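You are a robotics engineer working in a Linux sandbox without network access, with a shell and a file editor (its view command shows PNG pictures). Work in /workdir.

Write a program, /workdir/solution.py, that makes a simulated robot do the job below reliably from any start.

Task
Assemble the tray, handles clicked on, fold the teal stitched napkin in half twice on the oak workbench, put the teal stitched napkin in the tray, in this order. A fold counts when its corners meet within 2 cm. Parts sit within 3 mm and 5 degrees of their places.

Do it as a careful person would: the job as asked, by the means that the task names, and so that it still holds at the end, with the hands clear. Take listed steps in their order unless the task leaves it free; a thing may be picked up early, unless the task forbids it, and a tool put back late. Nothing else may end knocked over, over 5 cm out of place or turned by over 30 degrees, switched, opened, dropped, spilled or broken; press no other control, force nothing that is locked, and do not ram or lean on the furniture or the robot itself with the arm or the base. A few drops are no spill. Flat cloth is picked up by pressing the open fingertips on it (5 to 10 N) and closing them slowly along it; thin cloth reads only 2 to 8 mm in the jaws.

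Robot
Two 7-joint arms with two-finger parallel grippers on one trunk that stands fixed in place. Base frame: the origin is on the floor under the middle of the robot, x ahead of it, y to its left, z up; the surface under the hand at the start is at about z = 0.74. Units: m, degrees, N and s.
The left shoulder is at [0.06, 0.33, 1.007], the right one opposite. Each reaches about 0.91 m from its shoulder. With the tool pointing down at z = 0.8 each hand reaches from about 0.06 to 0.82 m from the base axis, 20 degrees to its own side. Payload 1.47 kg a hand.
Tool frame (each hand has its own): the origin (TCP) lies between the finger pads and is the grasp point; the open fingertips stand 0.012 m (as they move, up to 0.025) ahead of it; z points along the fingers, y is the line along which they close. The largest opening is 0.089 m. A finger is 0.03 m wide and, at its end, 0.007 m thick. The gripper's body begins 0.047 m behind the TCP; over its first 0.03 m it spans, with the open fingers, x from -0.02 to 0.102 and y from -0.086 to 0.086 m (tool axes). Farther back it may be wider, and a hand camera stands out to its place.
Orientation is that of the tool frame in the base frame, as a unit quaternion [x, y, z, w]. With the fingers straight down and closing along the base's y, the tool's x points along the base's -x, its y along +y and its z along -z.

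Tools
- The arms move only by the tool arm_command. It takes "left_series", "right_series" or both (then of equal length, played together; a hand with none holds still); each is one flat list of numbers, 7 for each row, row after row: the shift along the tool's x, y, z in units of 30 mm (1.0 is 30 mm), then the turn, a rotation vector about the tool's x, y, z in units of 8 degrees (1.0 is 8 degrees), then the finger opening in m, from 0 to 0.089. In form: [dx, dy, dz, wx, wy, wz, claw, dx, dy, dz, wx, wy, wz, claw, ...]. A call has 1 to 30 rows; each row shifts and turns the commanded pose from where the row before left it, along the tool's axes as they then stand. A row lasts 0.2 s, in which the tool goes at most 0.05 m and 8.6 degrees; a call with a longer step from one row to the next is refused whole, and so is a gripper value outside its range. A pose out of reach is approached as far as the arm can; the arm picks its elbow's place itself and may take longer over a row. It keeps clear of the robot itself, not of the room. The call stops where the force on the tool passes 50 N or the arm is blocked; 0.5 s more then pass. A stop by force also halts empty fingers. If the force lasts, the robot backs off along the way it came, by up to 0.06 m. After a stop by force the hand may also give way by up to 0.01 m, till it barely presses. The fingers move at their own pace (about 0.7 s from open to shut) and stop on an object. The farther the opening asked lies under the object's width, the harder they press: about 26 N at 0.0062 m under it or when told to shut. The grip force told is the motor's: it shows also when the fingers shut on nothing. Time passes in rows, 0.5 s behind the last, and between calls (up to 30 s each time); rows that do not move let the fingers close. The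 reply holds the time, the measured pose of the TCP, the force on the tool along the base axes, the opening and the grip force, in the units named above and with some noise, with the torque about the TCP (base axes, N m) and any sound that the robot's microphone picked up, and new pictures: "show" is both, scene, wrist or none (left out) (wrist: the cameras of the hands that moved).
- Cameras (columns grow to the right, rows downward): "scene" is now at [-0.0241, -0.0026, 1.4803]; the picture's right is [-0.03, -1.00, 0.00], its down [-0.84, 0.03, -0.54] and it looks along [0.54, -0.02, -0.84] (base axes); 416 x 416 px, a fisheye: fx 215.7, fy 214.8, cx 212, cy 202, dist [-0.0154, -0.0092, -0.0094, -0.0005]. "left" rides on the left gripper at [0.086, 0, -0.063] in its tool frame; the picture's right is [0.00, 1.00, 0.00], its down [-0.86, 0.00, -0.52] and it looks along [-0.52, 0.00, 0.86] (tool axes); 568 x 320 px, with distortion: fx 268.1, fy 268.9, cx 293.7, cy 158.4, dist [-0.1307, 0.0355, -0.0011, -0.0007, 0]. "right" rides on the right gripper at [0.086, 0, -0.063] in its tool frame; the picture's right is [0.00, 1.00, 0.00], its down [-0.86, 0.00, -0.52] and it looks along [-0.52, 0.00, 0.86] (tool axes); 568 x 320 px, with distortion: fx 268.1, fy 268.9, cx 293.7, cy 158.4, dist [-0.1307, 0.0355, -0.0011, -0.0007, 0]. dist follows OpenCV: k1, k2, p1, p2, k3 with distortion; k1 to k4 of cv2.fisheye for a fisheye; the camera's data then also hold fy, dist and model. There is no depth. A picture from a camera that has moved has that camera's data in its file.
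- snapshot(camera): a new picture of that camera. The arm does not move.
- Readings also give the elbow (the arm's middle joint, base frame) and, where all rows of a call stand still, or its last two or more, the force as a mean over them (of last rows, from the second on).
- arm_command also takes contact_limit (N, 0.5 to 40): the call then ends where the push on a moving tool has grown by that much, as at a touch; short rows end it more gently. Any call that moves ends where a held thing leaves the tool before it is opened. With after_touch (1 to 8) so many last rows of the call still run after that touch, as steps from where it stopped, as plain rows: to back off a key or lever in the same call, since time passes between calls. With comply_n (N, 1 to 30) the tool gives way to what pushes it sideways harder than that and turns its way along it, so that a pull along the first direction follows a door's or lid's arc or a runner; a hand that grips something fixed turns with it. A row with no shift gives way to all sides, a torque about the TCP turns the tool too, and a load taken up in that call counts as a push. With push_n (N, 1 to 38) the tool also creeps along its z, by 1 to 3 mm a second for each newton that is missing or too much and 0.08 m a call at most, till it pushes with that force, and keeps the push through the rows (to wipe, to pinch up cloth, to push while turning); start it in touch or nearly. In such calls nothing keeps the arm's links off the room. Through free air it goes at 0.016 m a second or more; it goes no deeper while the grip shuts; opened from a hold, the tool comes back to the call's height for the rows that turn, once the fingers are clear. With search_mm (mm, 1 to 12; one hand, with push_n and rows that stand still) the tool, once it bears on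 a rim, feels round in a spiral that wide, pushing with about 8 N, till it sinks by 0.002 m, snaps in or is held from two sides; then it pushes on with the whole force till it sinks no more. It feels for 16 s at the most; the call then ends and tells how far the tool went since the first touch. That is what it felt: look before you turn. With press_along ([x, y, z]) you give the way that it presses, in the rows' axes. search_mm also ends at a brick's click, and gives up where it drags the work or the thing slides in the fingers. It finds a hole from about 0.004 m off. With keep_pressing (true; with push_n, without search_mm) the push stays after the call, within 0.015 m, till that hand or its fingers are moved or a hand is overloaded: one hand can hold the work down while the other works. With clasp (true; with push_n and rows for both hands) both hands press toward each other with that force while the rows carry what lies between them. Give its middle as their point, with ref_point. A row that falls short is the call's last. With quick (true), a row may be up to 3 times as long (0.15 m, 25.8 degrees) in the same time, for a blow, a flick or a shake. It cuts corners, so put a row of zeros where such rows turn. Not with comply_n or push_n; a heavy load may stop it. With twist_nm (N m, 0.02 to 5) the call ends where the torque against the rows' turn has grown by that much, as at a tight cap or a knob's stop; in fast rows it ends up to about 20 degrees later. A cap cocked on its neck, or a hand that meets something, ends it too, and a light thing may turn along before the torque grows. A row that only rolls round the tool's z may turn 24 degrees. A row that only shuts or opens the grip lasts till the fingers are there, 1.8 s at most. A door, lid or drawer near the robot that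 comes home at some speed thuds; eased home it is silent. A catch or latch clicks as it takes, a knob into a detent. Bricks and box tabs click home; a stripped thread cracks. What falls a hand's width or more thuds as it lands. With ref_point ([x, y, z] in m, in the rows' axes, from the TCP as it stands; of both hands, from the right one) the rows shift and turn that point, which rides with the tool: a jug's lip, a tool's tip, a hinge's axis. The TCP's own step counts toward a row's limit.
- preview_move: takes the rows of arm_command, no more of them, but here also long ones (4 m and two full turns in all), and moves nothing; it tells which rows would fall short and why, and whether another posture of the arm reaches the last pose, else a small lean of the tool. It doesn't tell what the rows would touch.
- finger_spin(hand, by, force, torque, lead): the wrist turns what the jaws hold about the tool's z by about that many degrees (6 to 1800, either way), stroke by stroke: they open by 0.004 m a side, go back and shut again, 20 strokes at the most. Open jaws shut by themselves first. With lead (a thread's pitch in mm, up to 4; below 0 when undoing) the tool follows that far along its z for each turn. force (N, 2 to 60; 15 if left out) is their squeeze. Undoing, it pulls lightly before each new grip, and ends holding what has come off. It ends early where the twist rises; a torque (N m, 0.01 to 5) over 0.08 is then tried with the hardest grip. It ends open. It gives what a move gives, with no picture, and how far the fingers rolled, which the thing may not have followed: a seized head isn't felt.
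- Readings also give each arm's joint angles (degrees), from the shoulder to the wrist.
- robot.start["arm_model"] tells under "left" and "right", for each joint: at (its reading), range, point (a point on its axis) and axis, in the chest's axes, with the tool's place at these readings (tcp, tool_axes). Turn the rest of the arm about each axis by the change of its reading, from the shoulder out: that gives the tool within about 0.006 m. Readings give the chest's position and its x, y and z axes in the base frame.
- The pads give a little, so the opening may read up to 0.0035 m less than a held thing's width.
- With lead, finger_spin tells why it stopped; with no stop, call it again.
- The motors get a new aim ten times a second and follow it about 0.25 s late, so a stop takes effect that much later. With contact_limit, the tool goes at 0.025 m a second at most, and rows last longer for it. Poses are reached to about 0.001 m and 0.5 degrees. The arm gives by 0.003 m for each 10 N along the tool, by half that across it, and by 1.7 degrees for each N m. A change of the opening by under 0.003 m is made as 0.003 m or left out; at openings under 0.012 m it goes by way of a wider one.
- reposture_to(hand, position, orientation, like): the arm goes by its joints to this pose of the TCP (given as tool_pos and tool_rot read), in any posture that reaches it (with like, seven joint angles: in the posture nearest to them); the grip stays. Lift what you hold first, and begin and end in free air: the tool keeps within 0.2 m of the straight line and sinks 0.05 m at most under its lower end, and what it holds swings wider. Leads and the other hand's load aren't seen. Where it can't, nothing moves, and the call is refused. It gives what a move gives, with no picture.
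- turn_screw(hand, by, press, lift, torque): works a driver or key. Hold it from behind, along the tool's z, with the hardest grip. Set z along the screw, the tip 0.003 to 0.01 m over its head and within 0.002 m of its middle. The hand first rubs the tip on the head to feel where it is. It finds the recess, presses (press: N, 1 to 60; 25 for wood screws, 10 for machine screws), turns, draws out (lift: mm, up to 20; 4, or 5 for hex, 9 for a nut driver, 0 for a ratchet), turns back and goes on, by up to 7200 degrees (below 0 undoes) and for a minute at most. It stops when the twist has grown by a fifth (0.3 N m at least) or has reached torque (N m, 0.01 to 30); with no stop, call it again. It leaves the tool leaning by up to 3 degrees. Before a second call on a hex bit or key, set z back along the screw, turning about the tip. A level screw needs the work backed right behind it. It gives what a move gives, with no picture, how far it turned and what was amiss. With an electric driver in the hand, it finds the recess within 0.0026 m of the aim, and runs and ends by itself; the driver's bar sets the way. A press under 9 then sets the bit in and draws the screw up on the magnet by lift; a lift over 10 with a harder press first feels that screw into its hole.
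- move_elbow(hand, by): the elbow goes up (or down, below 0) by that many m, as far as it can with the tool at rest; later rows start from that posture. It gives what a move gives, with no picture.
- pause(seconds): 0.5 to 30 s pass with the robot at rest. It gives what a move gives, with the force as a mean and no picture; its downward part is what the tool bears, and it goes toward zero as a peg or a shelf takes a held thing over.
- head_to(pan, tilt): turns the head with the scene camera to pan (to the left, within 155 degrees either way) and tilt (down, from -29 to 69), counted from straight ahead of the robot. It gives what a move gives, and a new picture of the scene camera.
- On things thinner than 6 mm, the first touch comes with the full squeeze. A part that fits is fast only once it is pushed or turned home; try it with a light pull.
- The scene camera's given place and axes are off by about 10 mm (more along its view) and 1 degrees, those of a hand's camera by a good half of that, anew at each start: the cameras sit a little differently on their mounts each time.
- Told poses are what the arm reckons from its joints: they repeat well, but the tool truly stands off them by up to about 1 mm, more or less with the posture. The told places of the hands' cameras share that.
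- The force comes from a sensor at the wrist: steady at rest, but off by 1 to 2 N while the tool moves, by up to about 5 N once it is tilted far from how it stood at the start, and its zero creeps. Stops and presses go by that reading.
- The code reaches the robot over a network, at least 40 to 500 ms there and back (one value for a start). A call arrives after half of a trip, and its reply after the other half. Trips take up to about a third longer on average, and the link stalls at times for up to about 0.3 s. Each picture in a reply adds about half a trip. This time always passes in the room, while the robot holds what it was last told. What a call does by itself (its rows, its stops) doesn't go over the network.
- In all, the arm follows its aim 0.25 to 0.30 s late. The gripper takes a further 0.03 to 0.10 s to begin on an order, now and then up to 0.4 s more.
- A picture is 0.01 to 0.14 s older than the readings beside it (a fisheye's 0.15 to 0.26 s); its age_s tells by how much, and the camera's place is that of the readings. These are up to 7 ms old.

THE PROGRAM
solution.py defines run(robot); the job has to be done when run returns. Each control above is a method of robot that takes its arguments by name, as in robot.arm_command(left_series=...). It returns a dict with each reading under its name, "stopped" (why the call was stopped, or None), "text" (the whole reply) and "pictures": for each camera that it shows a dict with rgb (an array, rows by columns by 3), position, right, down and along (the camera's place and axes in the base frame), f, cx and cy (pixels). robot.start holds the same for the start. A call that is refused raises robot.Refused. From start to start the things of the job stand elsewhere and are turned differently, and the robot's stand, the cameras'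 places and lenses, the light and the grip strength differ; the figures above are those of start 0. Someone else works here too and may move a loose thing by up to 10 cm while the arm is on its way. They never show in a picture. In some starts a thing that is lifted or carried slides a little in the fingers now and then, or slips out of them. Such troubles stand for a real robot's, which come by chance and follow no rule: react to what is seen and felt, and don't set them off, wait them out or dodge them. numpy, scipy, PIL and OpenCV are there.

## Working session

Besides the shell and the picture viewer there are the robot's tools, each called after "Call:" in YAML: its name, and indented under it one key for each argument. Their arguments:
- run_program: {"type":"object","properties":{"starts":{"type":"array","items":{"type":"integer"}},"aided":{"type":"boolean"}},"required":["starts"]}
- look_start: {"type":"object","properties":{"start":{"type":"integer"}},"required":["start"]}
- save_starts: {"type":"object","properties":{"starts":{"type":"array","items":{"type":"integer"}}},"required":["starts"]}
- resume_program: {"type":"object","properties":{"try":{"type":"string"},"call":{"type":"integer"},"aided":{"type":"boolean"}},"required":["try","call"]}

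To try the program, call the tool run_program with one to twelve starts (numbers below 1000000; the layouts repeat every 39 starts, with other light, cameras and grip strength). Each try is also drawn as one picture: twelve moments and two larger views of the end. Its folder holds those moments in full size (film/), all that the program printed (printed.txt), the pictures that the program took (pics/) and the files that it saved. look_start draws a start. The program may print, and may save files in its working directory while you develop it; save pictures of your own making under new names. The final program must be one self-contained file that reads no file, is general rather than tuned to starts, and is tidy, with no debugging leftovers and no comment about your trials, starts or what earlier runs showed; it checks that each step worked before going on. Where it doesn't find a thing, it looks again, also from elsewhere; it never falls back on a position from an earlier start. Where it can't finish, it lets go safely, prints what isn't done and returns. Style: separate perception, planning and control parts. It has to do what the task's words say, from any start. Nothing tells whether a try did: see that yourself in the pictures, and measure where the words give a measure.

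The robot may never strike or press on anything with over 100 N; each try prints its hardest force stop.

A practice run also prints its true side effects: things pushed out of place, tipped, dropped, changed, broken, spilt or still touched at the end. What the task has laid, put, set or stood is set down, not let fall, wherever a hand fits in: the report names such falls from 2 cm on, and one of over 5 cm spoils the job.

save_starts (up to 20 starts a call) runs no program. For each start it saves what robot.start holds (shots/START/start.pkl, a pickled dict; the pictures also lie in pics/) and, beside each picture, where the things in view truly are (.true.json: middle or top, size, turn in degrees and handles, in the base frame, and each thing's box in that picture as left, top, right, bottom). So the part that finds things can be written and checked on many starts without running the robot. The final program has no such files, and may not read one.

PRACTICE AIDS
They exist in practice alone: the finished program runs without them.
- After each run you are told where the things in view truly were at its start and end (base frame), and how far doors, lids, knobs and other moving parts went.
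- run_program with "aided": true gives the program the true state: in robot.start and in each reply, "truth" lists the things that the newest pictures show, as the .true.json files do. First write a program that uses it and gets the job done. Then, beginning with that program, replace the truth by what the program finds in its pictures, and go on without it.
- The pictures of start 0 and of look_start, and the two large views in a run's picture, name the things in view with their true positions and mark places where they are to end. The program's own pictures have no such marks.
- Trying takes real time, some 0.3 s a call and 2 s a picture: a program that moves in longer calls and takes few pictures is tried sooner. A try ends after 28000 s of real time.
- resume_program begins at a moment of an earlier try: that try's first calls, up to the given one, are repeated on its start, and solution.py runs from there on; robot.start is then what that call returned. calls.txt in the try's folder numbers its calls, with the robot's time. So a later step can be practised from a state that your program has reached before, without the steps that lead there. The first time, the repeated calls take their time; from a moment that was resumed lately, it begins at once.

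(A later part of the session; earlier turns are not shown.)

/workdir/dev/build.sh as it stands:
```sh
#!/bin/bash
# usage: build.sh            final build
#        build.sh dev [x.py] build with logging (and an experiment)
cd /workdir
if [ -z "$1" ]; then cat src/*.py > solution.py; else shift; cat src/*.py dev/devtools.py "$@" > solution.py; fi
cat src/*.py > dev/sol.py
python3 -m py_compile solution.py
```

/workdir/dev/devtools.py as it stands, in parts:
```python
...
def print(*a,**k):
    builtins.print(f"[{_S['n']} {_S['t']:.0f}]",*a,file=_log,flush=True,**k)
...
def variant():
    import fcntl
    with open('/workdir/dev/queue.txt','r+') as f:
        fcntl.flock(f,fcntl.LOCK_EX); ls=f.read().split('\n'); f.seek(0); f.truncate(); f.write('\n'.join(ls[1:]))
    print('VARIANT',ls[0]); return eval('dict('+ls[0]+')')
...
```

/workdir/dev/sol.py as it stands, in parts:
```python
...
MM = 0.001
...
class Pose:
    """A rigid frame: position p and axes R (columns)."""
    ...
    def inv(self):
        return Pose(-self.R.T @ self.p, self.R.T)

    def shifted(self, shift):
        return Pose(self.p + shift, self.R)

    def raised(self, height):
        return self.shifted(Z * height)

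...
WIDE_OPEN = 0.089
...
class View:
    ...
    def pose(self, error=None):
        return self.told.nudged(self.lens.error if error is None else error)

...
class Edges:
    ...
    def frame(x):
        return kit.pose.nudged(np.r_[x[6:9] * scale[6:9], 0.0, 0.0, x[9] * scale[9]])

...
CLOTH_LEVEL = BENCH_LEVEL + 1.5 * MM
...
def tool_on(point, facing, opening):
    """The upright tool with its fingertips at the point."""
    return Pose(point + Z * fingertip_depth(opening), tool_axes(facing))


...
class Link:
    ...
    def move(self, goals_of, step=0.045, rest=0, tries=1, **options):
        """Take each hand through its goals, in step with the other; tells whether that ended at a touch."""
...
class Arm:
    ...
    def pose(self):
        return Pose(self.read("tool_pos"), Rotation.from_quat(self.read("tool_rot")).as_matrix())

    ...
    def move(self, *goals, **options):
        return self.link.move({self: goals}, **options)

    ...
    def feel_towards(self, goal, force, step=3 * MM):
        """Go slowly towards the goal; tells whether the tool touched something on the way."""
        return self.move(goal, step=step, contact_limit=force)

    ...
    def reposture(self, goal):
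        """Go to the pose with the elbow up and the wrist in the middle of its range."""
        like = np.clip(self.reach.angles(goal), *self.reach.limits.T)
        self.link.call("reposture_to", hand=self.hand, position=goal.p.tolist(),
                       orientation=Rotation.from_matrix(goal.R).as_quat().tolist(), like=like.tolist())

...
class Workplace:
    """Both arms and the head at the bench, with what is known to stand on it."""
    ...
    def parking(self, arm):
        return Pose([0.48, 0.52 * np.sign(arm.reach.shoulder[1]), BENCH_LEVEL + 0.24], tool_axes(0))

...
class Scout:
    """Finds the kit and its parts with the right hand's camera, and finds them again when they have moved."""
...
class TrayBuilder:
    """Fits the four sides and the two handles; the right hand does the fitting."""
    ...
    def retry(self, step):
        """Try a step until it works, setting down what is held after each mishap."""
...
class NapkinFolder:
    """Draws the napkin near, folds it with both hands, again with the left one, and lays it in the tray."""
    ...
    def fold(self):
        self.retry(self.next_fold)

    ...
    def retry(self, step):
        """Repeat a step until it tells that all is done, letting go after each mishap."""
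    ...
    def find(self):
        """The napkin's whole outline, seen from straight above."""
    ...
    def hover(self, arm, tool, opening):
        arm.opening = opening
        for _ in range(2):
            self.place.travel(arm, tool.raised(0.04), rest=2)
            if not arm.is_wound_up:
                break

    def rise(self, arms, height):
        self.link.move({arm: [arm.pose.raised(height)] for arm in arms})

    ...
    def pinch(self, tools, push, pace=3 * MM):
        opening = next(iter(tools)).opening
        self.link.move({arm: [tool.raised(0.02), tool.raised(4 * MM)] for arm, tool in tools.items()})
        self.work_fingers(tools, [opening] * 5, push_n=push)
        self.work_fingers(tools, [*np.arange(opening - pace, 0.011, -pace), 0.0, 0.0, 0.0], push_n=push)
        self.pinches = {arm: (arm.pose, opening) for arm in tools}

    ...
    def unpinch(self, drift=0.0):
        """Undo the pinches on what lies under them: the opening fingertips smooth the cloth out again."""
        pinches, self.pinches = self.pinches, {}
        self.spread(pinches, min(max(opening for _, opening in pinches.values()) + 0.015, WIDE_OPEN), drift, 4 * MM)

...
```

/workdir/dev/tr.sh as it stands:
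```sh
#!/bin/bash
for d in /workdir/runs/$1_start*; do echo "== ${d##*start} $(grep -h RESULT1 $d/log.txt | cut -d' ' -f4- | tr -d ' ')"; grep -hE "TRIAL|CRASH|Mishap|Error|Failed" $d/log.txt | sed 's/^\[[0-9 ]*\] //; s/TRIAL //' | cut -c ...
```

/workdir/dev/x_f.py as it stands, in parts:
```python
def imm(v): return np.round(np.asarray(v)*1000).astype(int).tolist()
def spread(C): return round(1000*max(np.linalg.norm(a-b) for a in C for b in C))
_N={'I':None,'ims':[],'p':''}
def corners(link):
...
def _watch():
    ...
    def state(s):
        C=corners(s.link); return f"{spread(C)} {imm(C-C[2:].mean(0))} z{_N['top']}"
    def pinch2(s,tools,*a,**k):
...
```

Call:
run_program:
  starts: [1007,1008,1030,1033,1021,1001,1004,1013,1009]
  aided: true

```text
start 1007: the program ran to its end; ended at 337 s after 160 calls; force stops 0; side effects: none; picture: runs/068_start1007/film.png
truly, at the start (base frame, m): notched tray side middle [0.638, -0.12, 0.767], turned 0.0 degrees; plain tray side middle [0.638, -0.166, 0.763], turned 0.0 degrees; notched tray side middle [0.638, -0.212, 0.767], turned 0.0 degrees; plain tray side middle [0.638, -0.258, 0.763], turned 0.0 degrees; brass handle middle [0.678, -0.37, 0.748], turned -46.0 degrees; brass handle middle [0.52, -0.302, 0.748], turned -77.0 degrees; teal stitched napkin middle [0.581, 0.319, 0.741], its own corners [[0.732, 0.224, 0.741], [0.68, 0.462, 0.742], [0.438, 0.412, 0.741], [0.491, 0.173, 0.743]], 100% lying open; oak workbench top [0.648, -0.29, 0.74], turned -90.0 degrees; tray top [0.638, 0.025, 0.754], turned -90.0 degrees; tray parts board middle [0.638, -0.11, 0.751], turned -90.0 degrees; napkin tray middle [0.638, 0.025, 0.75], turned -90.0 degrees
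truly, at the end (base frame, m): teal stitched napkin middle [0.4, 0.282, 0.747], its own corners [[0.349, 0.228, 0.747], [0.341, 0.245, 0.746], [0.343, 0.24, 0.752], [0.337, 0.245, 0.742]], 24% lying open; tray top [0.638, 0.025, 0.754], turned -90.0 degrees; napkin tray middle [0.638, 0.025, 0.75], turned -90.0 degrees; tray parts board middle [0.638, -0.11, 0.751], turned -90.0 degrees

start 1008: the program ran to its end; ended at 385 s after 156 calls; force stops 0; side effects: none; picture: runs/068_start1008/film.png
truly, at the start (base frame, m): notched tray side middle [0.638, -0.17, 0.767], turned 0.0 degrees; plain tray side middle [0.638, -0.216, 0.763], turned 0.0 degrees; notched tray side middle [0.638, -0.262, 0.767], turned 0.0 degrees; plain tray side middle [0.638, -0.308, 0.763], turned 0.0 degrees; brass handle middle [0.688, -0.238, 0.764], turned -4.0 degrees; brass handle middle [0.567, -0.393, 0.75], turned -41.0 degrees; teal stitched napkin middle [0.648, 0.294, 0.741], its own corners [[0.814, 0.228, 0.741], [0.718, 0.453, 0.742], [0.49, 0.358, 0.741], [0.587, 0.134, 0.743]], 100% lying open; oak workbench top [0.648, -0.34, 0.74], turned -90.0 degrees; tray top [0.638, -0.025, 0.754], turned -90.0 degrees; tray parts board middle [0.638, -0.16, 0.751], turned -90.0 degrees; napkin tray middle [0.638, -0.025, 0.75], turned -90.0 degrees
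truly, at the end (base frame, m): teal stitched napkin middle [0.399, 0.231, 0.747], its own corners [[0.347, 0.18, 0.742], [0.338, 0.187, 0.744], [0.338, 0.179, 0.744], [0.337, 0.192, 0.742]], 26% lying open; tray top [0.638, -0.025, 0.754], turned -90.0 degrees; napkin tray middle [0.638, -0.025, 0.75], turned -90.0 degrees; tray parts board middle [0.638, -0.16, 0.751], turned -90.0 degrees

start 1030: the program ran to its end; ended at 335 s after 142 calls; force stops 0; side effects: none; picture: runs/068_start1030/film.png
truly, at the start (base frame, m): notched tray side middle [0.688, -0.27, 0.767], turned 0.0 degrees; plain tray side middle [0.688, -0.316, 0.763], turned 0.0 degrees; notched tray side middle [0.688, -0.362, 0.767], turned 0.0 degrees; plain tray side middle [0.688, -0.408, 0.763], turned 0.0 degrees; brass handle middle [0.762, -0.494, 0.75], turned -5.0 degrees; brass handle middle [0.584, -0.502, 0.75], turned -127.0 degrees; teal stitched napkin middle [0.745, 0.173, 0.741], its own corners [[0.827, 0.014, 0.741], [0.903, 0.246, 0.742], [0.669, 0.325, 0.741], [0.593, 0.093, 0.743]], 100% lying open; oak workbench top [0.698, -0.44, 0.74], turned -90.0 degrees; tray top [0.688, -0.125, 0.754], turned -90.0 degrees; napkin tray middle [0.688, -0.125, 0.75], turned -90.0 degrees
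truly, at the end (base frame, m): notched tray side middle [0.688, -0.27, 0.767], turned 0.0 degrees; plain tray side middle [0.688, -0.316, 0.763], turned 0.0 degrees; notched tray side middle [0.688, -0.362, 0.767], turned 0.0 degrees; teal stitched napkin middle [0.398, 0.133, 0.752], its own corners [[0.36, 0.124, 0.741], [0.344, 0.109, 0.741], [0.355, 0.115, 0.743], [0.346, 0.126, 0.741]], 21% lying open; tray top [0.688, -0.125, 0.754], turned -90.0 degrees; napkin tray middle [0.688, -0.125, 0.75], turned -90.0 degrees; tray parts board middle [0.688, -0.26, 0.751], turned -90.0 degrees

start 1033: the program ran to its end; ended at 396 s after 153 calls; force stops 0; side effects: none; picture: runs/068_start1033/film.png
truly, at the start (base frame, m): notched tray side middle [0.588, -0.17, 0.767], turned 0.0 degrees; plain tray side middle [0.588, -0.216, 0.763], turned 0.0 degrees; notched tray side middle [0.588, -0.262, 0.767], turned 0.0 degrees; plain tray side middle [0.588, -0.308, 0.763], turned 0.0 degrees; brass handle middle [0.742, -0.368, 0.744], turned -120.0 degrees; brass handle middle [0.47, -0.368, 0.749], turned -149.0 degrees; teal stitched napkin middle [0.633, 0.275, 0.741], its own corners [[0.797, 0.204, 0.741], [0.709, 0.431, 0.742], [0.478, 0.345, 0.741], [0.566, 0.117, 0.743]], 100% lying open; oak workbench top [0.598, -0.34, 0.74], turned -90.0 degrees; tray top [0.588, -0.025, 0.754], turned -90.0 degrees; napkin tray middle [0.588, -0.025, 0.75], turned -90.0 degrees; tray parts board middle [0.588, -0.16, 0.751], turned -90.0 degrees
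truly, at the end (base frame, m): plain tray side middle [0.588, -0.308, 0.763], turned 0.0 degrees; brass handle middle [0.47, -0.368, 0.749], turned -149.0 degrees; teal stitched napkin middle [0.4, 0.237, 0.751], its own corners [[0.348, 0.238, 0.741], [0.334, 0.211, 0.746], [0.337, 0.205, 0.745], [0.342, 0.23, 0.741]], 22% lying open; oak workbench top [0.598, -0.34, 0.74], turned -90.0 degrees; tray top [0.588, -0.025, 0.754], turned -90.0 degrees; napkin tray middle [0.588, -0.025, 0.75], turned -90.0 degrees; tray parts board middle [0.588, -0.16, 0.751], turned -90.0 degrees

start 1021: the program ran to its end; ended at 318 s after 142 calls; force stops 0; side effects: none; picture: runs/068_start1021/film.png
truly, at the start (base frame, m): notched tray side middle [0.588, -0.22, 0.767], turned 0.0 degrees; plain tray side middle [0.588, -0.266, 0.763], turned 0.0 degrees; notched tray side middle [0.588, -0.312, 0.767], turned 0.0 degrees; plain tray side middle [0.588, -0.358, 0.763], turned 0.0 degrees; brass handle middle [0.609, -0.177, 0.757], turned -108.0 degrees; brass handle middle [0.479, -0.405, 0.75], turned -11.0 degrees; teal stitched napkin middle [0.559, 0.209, 0.741], its own corners [[0.667, 0.066, 0.741], [0.703, 0.308, 0.742], [0.459, 0.346, 0.741], [0.424, 0.104, 0.743]], 100% lying open; oak workbench top [0.598, -0.39, 0.74], turned -90.0 degrees; tray top [0.588, -0.075, 0.754], turned -90.0 degrees; napkin tray middle [0.588, -0.075, 0.75], turned -90.0 degrees
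truly, at the end (base frame, m): plain tray side middle [0.588, -0.358, 0.763], turned 0.0 degrees; brass handle middle [0.479, -0.405, 0.75], turned -11.0 degrees; teal stitched napkin middle [0.398, 0.179, 0.75], its own corners [[0.356, 0.148, 0.74], [0.34, 0.149, 0.741], [0.348, 0.142, 0.741], [0.351, 0.156, 0.741]], 24% lying open; oak workbench top [0.598, -0.39, 0.74], turned -90.0 degrees; tray top [0.588, -0.075, 0.754], turned -90.0 degrees; napkin tray middle [0.588, -0.075, 0.75], turned -90.0 degrees; tray parts board middle [0.588, -0.21, 0.751], turned -90.0 degrees

start 1001: the program ran to its end; ended at 393 s after 156 calls; force stops 0; side effects: none; picture: runs/068_start1001/film.png
truly, at the start (base frame, m): notched tray side middle [0.688, -0.12, 0.767], turned 0.0 degrees; plain tray side middle [0.688, -0.166, 0.763], turned 0.0 degrees; notched tray side middle [0.688, -0.212, 0.767], turned 0.0 degrees; plain tray side middle [0.688, -0.258, 0.763], turned 0.0 degrees; brass handle middle [0.76, -0.419, 0.744], turned 0.0 degrees; brass handle middle [0.618, -0.29, 0.75], turned -179.0 degrees; teal stitched napkin middle [0.702, 0.335, 0.741], its own corners [[0.848, 0.231, 0.741], [0.809, 0.472, 0.742], [0.565, 0.435, 0.741], [0.603, 0.194, 0.743]], 100% lying open; oak workbench top [0.698, -0.29, 0.74], turned -90.0 degrees; tray top [0.688, 0.025, 0.754], turned -90.0 degrees; napkin tray middle [0.688, 0.025, 0.75], turned -90.0 degrees
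truly, at the end (base frame, m): teal stitched napkin middle [0.4, 0.286, 0.75], its own corners [[0.347, 0.259, 0.742], [0.338, 0.268, 0.743], [0.343, 0.264, 0.75], [0.34, 0.268, 0.741]], 21% lying open; tray top [0.688, 0.025, 0.754], turned -90.0 degrees; napkin tray middle [0.688, 0.025, 0.75], turned -90.0 degrees; tray parts board middle [0.688, -0.11, 0.751], turned -90.0 degrees

start 1004: the program ran to its end; ended at 328 s after 146 calls; force stops 0; side effects: none; picture: runs/068_start1004/film.png
truly, at the start (base frame, m): notched tray side middle [0.688, -0.22, 0.767], turned 0.0 degrees; plain tray side middle [0.688, -0.266, 0.763], turned 0.0 degrees; notched tray side middle [0.688, -0.312, 0.767], turned 0.0 degrees; plain tray side middle [0.688, -0.358, 0.763], turned 0.0 degrees; brass handle middle [0.711, -0.244, 0.75], turned -4.0 degrees; brass handle middle [0.662, -0.448, 0.75], turned -177.0 degrees; teal stitched napkin middle [0.642, 0.268, 0.741], its own corners [[0.789, 0.165, 0.741], [0.748, 0.406, 0.742], [0.504, 0.367, 0.741], [0.545, 0.126, 0.743]], 100% lying open; oak workbench top [0.698, -0.39, 0.74], turned -90.0 degrees; tray top [0.688, -0.075, 0.754], turned -90.0 degrees
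truly, at the end (base frame, m): notched tray side middle [0.688, -0.22, 0.767], turned 0.0 degrees; plain tray side middle [0.688, -0.266, 0.763], turned 0.0 degrees; notched tray side middle [0.688, -0.312, 0.767], turned 0.0 degrees; teal stitched napkin middle [0.396, 0.19, 0.75], its own corners [[0.338, 0.166, 0.741], [0.333, 0.169, 0.744], [0.333, 0.164, 0.742], [0.333, 0.174, 0.741]], 22% lying open; tray top [0.688, -0.075, 0.754], turned -90.0 degrees; napkin tray middle [0.688, -0.075, 0.75], turned -90.0 degrees; tray parts board middle [0.688, -0.21, 0.751], turned -90.0 degrees

start 1013: the program ran to its end; ended at 405 s after 162 calls; force stops 0; side effects: none; picture: runs/068_start1013/film.png
truly, at the start (base frame, m): notched tray side middle [0.588, -0.22, 0.767], turned 0.0 degrees; plain tray side middle [0.588, -0.266, 0.763], turned 0.0 degrees; notched tray side middle [0.588, -0.312, 0.767], turned 0.0 degrees; plain tray side middle [0.588, -0.358, 0.763], turned 0.0 degrees; brass handle middle [0.684, -0.529, 0.744], turned 111.0 degrees; brass handle middle [0.485, -0.404, 0.75], turned 67.0 degrees; teal stitched napkin middle [0.637, 0.259, 0.741], its own corners [[0.779, 0.15, 0.741], [0.749, 0.393, 0.742], [0.503, 0.364, 0.741], [0.534, 0.122, 0.743]], 100% lying open; oak workbench top [0.598, -0.39, 0.74], turned -90.0 degrees; tray top [0.588, -0.075, 0.754], turned -90.0 degrees; napkin tray middle [0.588, -0.075, 0.75], turned -90.0 degrees
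truly, at the end (base frame, m): plain tray side middle [0.588, -0.358, 0.763], turned 0.0 degrees; brass handle middle [0.485, -0.404, 0.75], turned 67.0 degrees; teal stitched napkin middle [0.401, 0.179, 0.745], its own corners [[0.345, 0.122, 0.741], [0.343, 0.126, 0.749], [0.345, 0.117, 0.746], [0.344, 0.127, 0.744]], 27% lying open; oak workbench top [0.598, -0.39, 0.74], turned -90.0 degrees; tray top [0.588, -0.075, 0.754], turned -90.0 degrees; napkin tray middle [0.588, -0.075, 0.75], turned -90.0 degrees; tray parts board middle [0.588, -0.21, 0.751], turned -90.0 degrees

start 1009: the program ran to its end; ended at 394 s after 181 calls; force stops 0; side effects: none; picture: runs/068_start1009/film.png
truly, at the start (base frame, m): notched tray side middle [0.588, -0.17, 0.767], turned 0.0 degrees; plain tray side middle [0.588, -0.216, 0.763], turned 0.0 degrees; notched tray side middle [0.588, -0.262, 0.767], turned 0.0 degrees; plain tray side middle [0.588, -0.308, 0.763], turned 0.0 degrees; brass handle middle [0.648, -0.483, 0.744], turned 136.0 degrees; brass handle middle [0.53, -0.418, 0.748], turned 174.0 degrees; teal stitched napkin middle [0.615, 0.316, 0.741], its own corners [[0.74, 0.188, 0.741], [0.745, 0.432, 0.742], [0.498, 0.439, 0.741], [0.493, 0.195, 0.743]], 100% lying open; oak workbench top [0.598, -0.34, 0.74], turned -90.0 degrees; tray top [0.588, -0.025, 0.754], turned -90.0 degrees; tray parts board middle [0.588, -0.16, 0.751], turned -90.0 degrees; napkin tray middle [0.588, -0.025, 0.75], turned -90.0 degrees
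truly, at the end (base frame, m): plain tray side middle [0.588, -0.308, 0.763], turned 0.0 degrees; teal stitched napkin middle [0.401, 0.239, 0.751], its own corners [[0.35, 0.211, 0.741], [0.337, 0.215, 0.741], [0.344, 0.207, 0.742], [0.347, 0.218, 0.741]], 22% lying open; oak workbench top [0.598, -0.34, 0.74], turned -90.0 degrees; tray top [0.588, -0.025, 0.754], turned -90.0 degrees; napkin tray middle [0.588, -0.025, 0.75], turned -90.0 degrees; tray parts board middle [0.588, -0.16, 0.751], turned -90.0 degrees
```

```bash
cd /workdir; dev/tr.sh 068; python3 -c "
import cv2,glob,numpy as np
ims=[]
for f in sorted(glob.glob('runs/068_*/side.png')):
    a=cv2.imread(f); b=cv2.imread(f.replace('side','seq1'))[:,-600:]; b=cv2.copyMakeBorder(b,0,a.shape[0]-120,0,0,0); ims.append(np.hstack([a,b]))
cv2.imwrite('dev/v.png',np.vstack(ims))"
```

```text
== 1001 [[1,-1],[1,-2]]w[2.1,2.8]
{'x': -34, 'y': -4, 'back': 12, 'n': 4, 'lean': 0} 13[[-1,1,5],[3,-8,0],[4,-3,-1],[-4,3,1]]z13
w6.6/6.3 12[[-3,3,7],[0,-7,5],[4,-4,-1],[-4,4,2]]z19 d[-1,-4] [132,131]
w7.3/6.3 12[[-4,2,5],[0,-7,3],[5,-3,0],[-5,3,1]]z22 d[0,-2] [134,129]
w4.6/4.6 16[[-6,-3,3],[-1,-11,4],[5,-4,0],[-5,4,0]]z29 d[0,-2] [135,128]
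w6.6/6.3 13[[-6,5,1],[-1,1,8],[3,-5,0],[-4,5,-1]]z39 d[-2,-2] [133,127]
== 1004 [[3,1],[-3,1]]w[2.0,1.5]
{'x': -34, 'y': -4, 'back': 12, 'n': 4, 'lean': 0} 10[[-1,6,4],[1,-5,2],[2,-3,-1],[-2,3,1]]z16
w7.7/7.7 12[[-3,5,5],[-1,-4,5],[3,-4,-1],[-4,4,2]]z19 d[-1,0] [130,128]
w8.0/8.0 12[[-2,-1,3],[-2,-7,3],[2,-4,0],[-3,4,-1]]z31 d[1,4] [132,126]
w4.4/4.4 10[[-3,-1,3],[-3,-6,1],[3,-4,0],[-3,4,0]]z37 d[-4,0] [133,123]
not quartered
== 1007 [[4,1],[1,0]]w[2.3,3.2]
{'x': -24, 'y': -4, 'back': 8, 'n': 4, 'lean': 0} 11[[1,1,3],[-2,-8,0],[4,-3,-1],[-4,3,0]]z13
w8.0/8.0 13[[-1,4,8],[-2,-5,5],[4,-3,-2],[-4,3,2]]z16 d[-1,-4] [131,130]
w3.9/3.9 12[[-2,4,6],[-2,-4,5],[3,-4,-1],[-4,4,1]]z16 d[2,-6] [132,129]
w4.4/4.4 19[[-1,6,3],[-4,-1,4],[5,-8,2],[-5,8,-2]]z24 d[0,-4] [133,128]
w7.1/7.1 21[[-2,9,2],[0,4,8],[6,-8,3],[-6,9,-2]]z30 d[0,-2] [134,124]
== 1008 [[5,1],[-2,1]]w[1.5,3.2]
{'x': -44, 'y': -4, 'back': 15, 'n': 4, 'lean': 0} 13[[-6,6,4],[-4,-6,1],[3,-2,-1],[-3,2,0]]z13
w7.2/6.8 14[[-2,8,4],[-4,-7,4],[2,-4,-1],[-2,4,1]]z21 d[-5,7] [132,129]
w7.6/7.2 14[[-6,8,2],[-3,-6,3],[3,-3,0],[-3,4,0]]z19 d[0,1] [130,128]
w8.0/8.0 12[[-4,2,2],[-3,-9,1],[4,-3,0],[-4,3,0]]z23 d[-2,0] [132,127]
w7.2/6.8 16[[-4,1,2],[-4,-7,2],[5,-6,0],[-5,6,0]]z23 d[-2,-2] [132,129]
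== 1009 [[3,-1],[0,-1]]w[1.9,2.4]
Mishap: a layer of the napkin stayed behind.
{'x': -44, 'y': -4, 'back': 15, 'n': 4, 'lean': 0} 13[[-6,1,4],[2,-9,1],[2,-2,-1],[-2,2,1]]z15
w7.6/7.2 12[[-6,0,5],[1,-8,3],[3,-3,-1],[-3,3,1]]z18 d[-1,-3] [129,130]
w8.4/7.9 12[[-7,1,4],[-1,-8,4],[3,-4,0],[-3,4,0]]z22 d[-2,2] [131,131]
w6.0/5.3 13[[-8,3,2],[-1,-6,4],[3,-4,0],[-3,4,0]]z24 d[0,1] [131,129]
w4.8/4.8 14[[-11,1,0],[-5,-8,1],[2,-4,0],[-2,4,0]]z36 d[0,2] [132,127]
== 1013 [[2,1],[-1,0]]w[1.6,3.6]
{'x': -24, 'y': -4, 'back': 8, 'n': 4, 'lean': 0} 9[[-2,3,4],[-2,-5,1],[3,-3,-1],[-2,3,0]]z13
w7.2/6.8 8[[-2,3,5],[-1,-5,3],[1,-2,-1],[-1,2,1]]z17 d[0,-3] [133,129]
w6.8/6.4 9[[-1,2,6],[-1,-7,4],[1,-2,-1],[-1,2,1]]z18 d[0,-2] [133,128]
w8.4/8.4 10[[-2,2,7],[1,-7,4],[1,-3,-1],[-1,3,1]]z17 d[1,-1] [133,128]
w8.0/8.0 10[[-1,2,7],[1,-7,4],[1,-3,-1],[-1,3,2]]z18 d[0,-1] [134,128]
== 1021 [[3,0],[-1,0]]w[1.6,3.2]
{'x': -44, 'y': -4, 'back': 15, 'n': 4, 'lean': 0} 15[[-8,-1,4],[-3,-13,-1],[2,-2,-1],[-2,2,0]]z13
w4.3/4.3 15[[-10,1,6],[-3,2,-2],[3,-4,0],[-3,4,0]]z17 d[-3,-6] [134,133]
w4.3/4.3 23[[-18,-8,3],[-8,-8,-1],[4,-4,-1],[-4,4,1]]z28 d[-6,-7] [134,132]
w6.0/6.0 16[[-13,-3,1],[-6,-10,1],[3,-4,0],[-3,4,1]]z32 d[-7,-6] [134,131]
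not quartered
== 1030 [[5,1],[-1,0]]w[1.9,1.9]
{'x': -34, 'y': -4, 'back': 12, 'n': 4, 'lean': 0} 18[[0,1,4],[4,-14,-1],[3,-2,-1],[-3,2,1]]z16
w6.7/6.4 20[[-3,1,6],[3,-15,1],[4,-3,-1],[-5,3,1]]z22 d[-2,-9] [135,133]
w6.7/6.1 33[[-5,-16,-1],[-1,-32,0],[7,0,-1],[-8,1,2]]z32 d[-5,-5] [135,129]
w4.8/4.8 22[[-9,-16,0],[2,-10,2],[7,-1,0],[-7,1,0]]z39 d[-6,-6] [134,126]
not quartered
== 1033 [[2,0],[0,0]]w[2.8,2.1]
Mishap: a layer of the napkin stayed behind.
{'x': -24, 'y': -4, 'back': 8, 'n': 4, 'lean': 0} 17[[-7,-8,3],[-8,-14,0],[2,-2,0],[-2,2,0]]z13
w6.9/6.4 38[[-10,-25,6],[-5,-32,5],[2,5,1],[-2,-5,0]]z32 d[0,-2] [132,128]
w6.4/6.4 35[[-11,-23,5],[-8,-29,4],[3,4,0],[-3,-4,0]]z38 d[-3,-2] [132,128]
not quartered
```

View /workdir/dev/v.png

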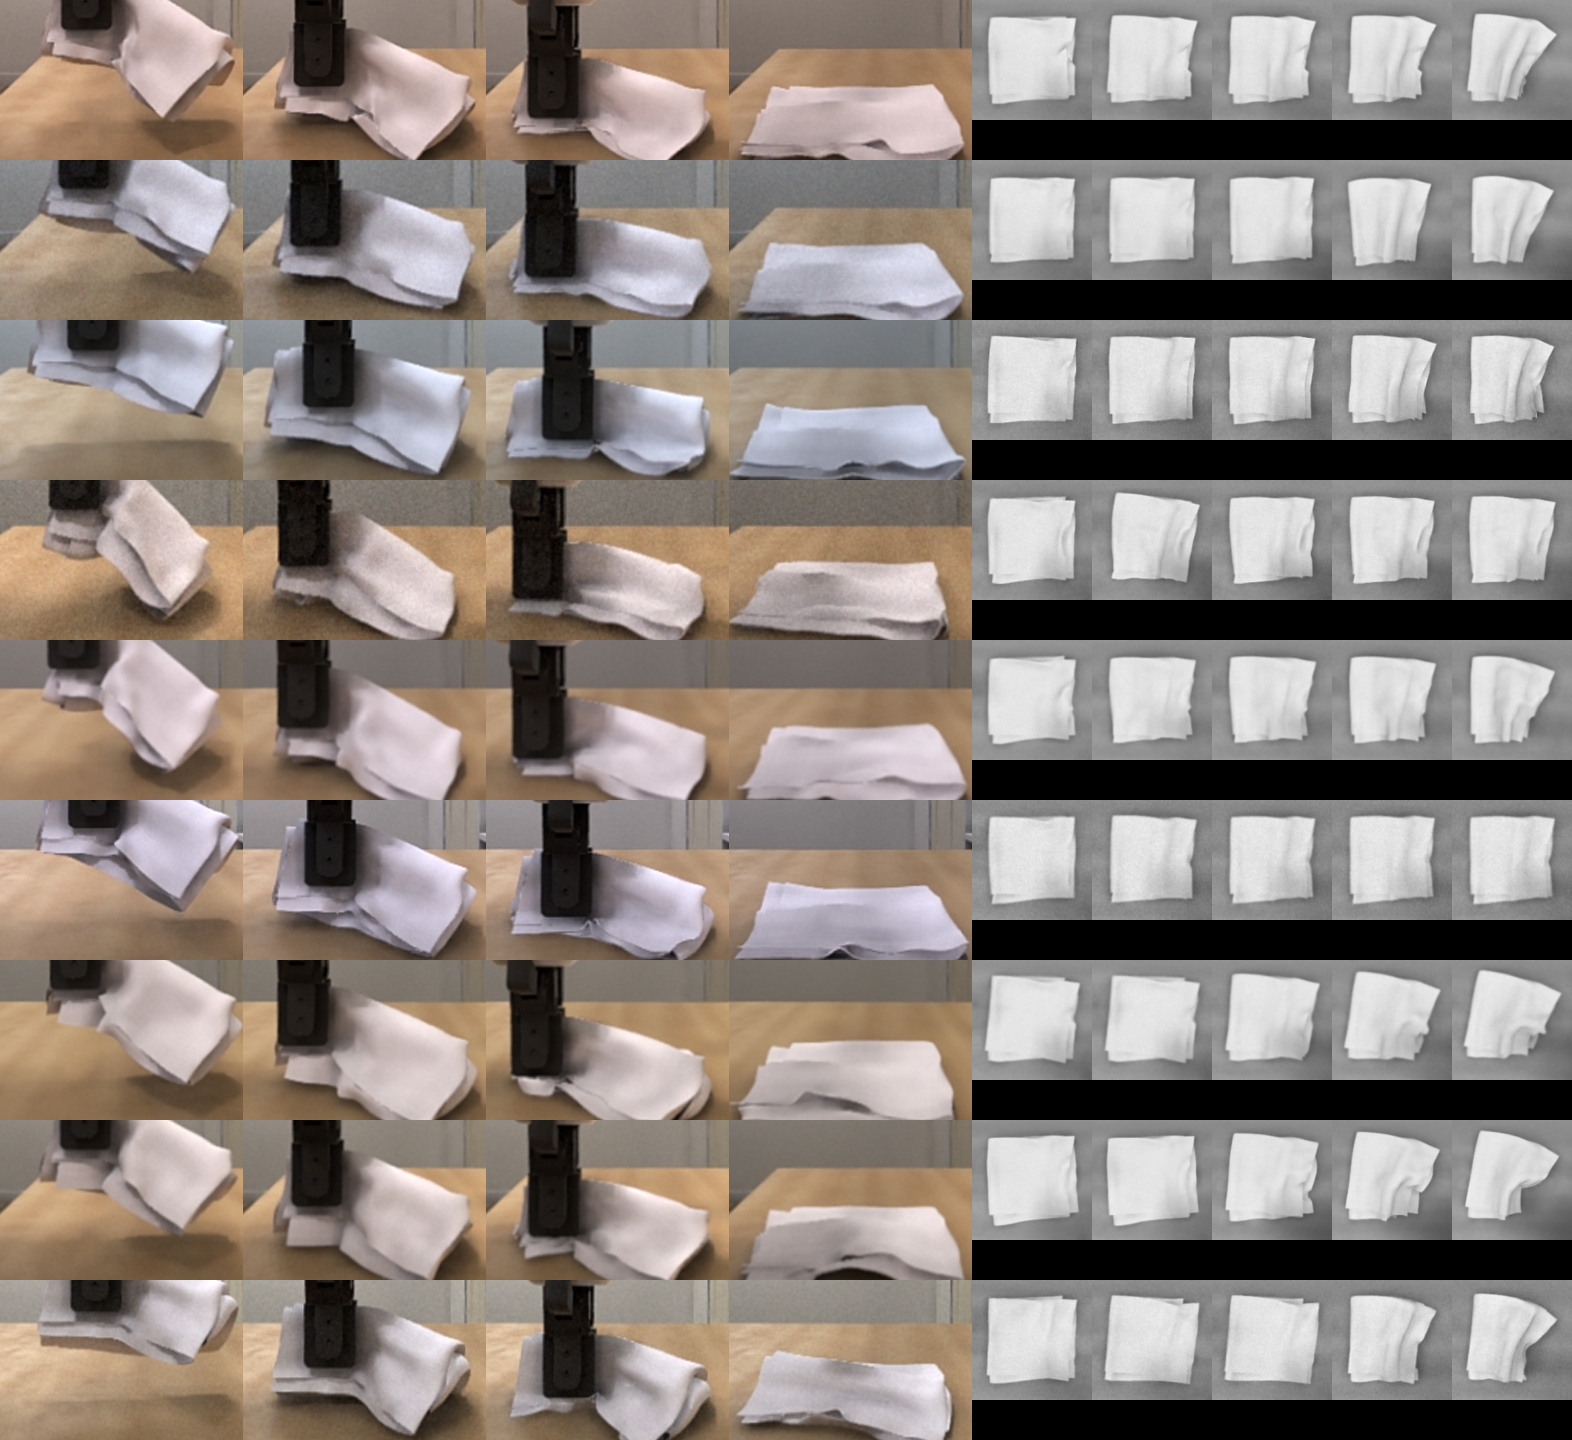

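```bash
cd /workdir; cat > dev/x_c.py <<'P'
NapkinFolder.END_PINCHES=[(o,f,s+5*MM) for o,f,s in NapkinFolder.END_PINCHES]
def experiment(robot):
    v=dict(x=-34,y=-4,back=10,n=4,op=89,f=6); v.update(variant()); op=v['op']*MM
    place=Workplace(robot); scout=Scout(place); tray,N=TrayBuilder(place,scout),NapkinFolder(place,scout)
    for arm in (place.left,place.right): arm.reposture(place.parking(arm))
    tray.retry(scout.find_kit); tray.retry(scout.calibrate_left)
    N.fold(); arm=place.left
    def state():
        C=corners(N.link); return f"{spread(C)} {imm(C-C[2:].mean(0))} z{_N['top']}".replace(' ','')
    goal=Pose([0.40,N.layout.open.p[1]+0.0,CLOTH_LEVEL]); sq=N.find(); print('TRIAL',[v[k] for k in('x','y','op','f')],state()); area=sq.area
    for k in range(v['n']):
        take=tool_on(sq.frame([v['x']*MM,v['y']*MM,2.5*MM]),sq.frame.yaw,op); give=goal@sq.frame.inv()@take
        N.hover(arm,take,op); N.pinch({arm:take},v['f'],4*MM)
        w=arm.width; give=give.raised(arm.pose.p[2]-take.p[2]); ahead=give.shifted(X*v['back']*MM)
        arm.move(arm.pose.raised(0.145),give.shifted([0.1,0,0.145]),ahead.raised(0.145),step=0.02,rest=3); w2=arm.width
        arm.move(ahead.raised(0.06),step=0.012)
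        arm.feel_towards(give.raised(5*MM),5,5*MM)
        N.unpinch(); N.rise([arm],0.06)
        s=state(); N.last_seen=goal.p; sq=N.find()
        print('TRIAL',f"w{w*1000:.1f} {s} d{imm(sq.frame.p-goal.p)[:2]} a{sq.area/area:.2f}".replace(', ',','))
        if sq.area<0.93*area:
            tool=tool_on(sq.frame([-0.034,0.022,4*MM]),sq.frame.yaw,0.012); N.hover(arm,tool,0.012); arm.move(tool.raised(4*MM)); N.spread([arm],WIDE_OPEN,0.33,4*MM)
            s=state(); sq=N.find(); print('TRIAL',f"  iron {s} a{sq.area/area:.2f}".replace(', ',','))
            if sq.area<0.9*area: break
P
printf 'y=2\ny=1,op=78\ny=7\n%.0s' 1 2 3 4 > dev/queue.txt; dev/build.sh dev dev/x_f.py dev/x_c.py
```

```text
(no output)
```

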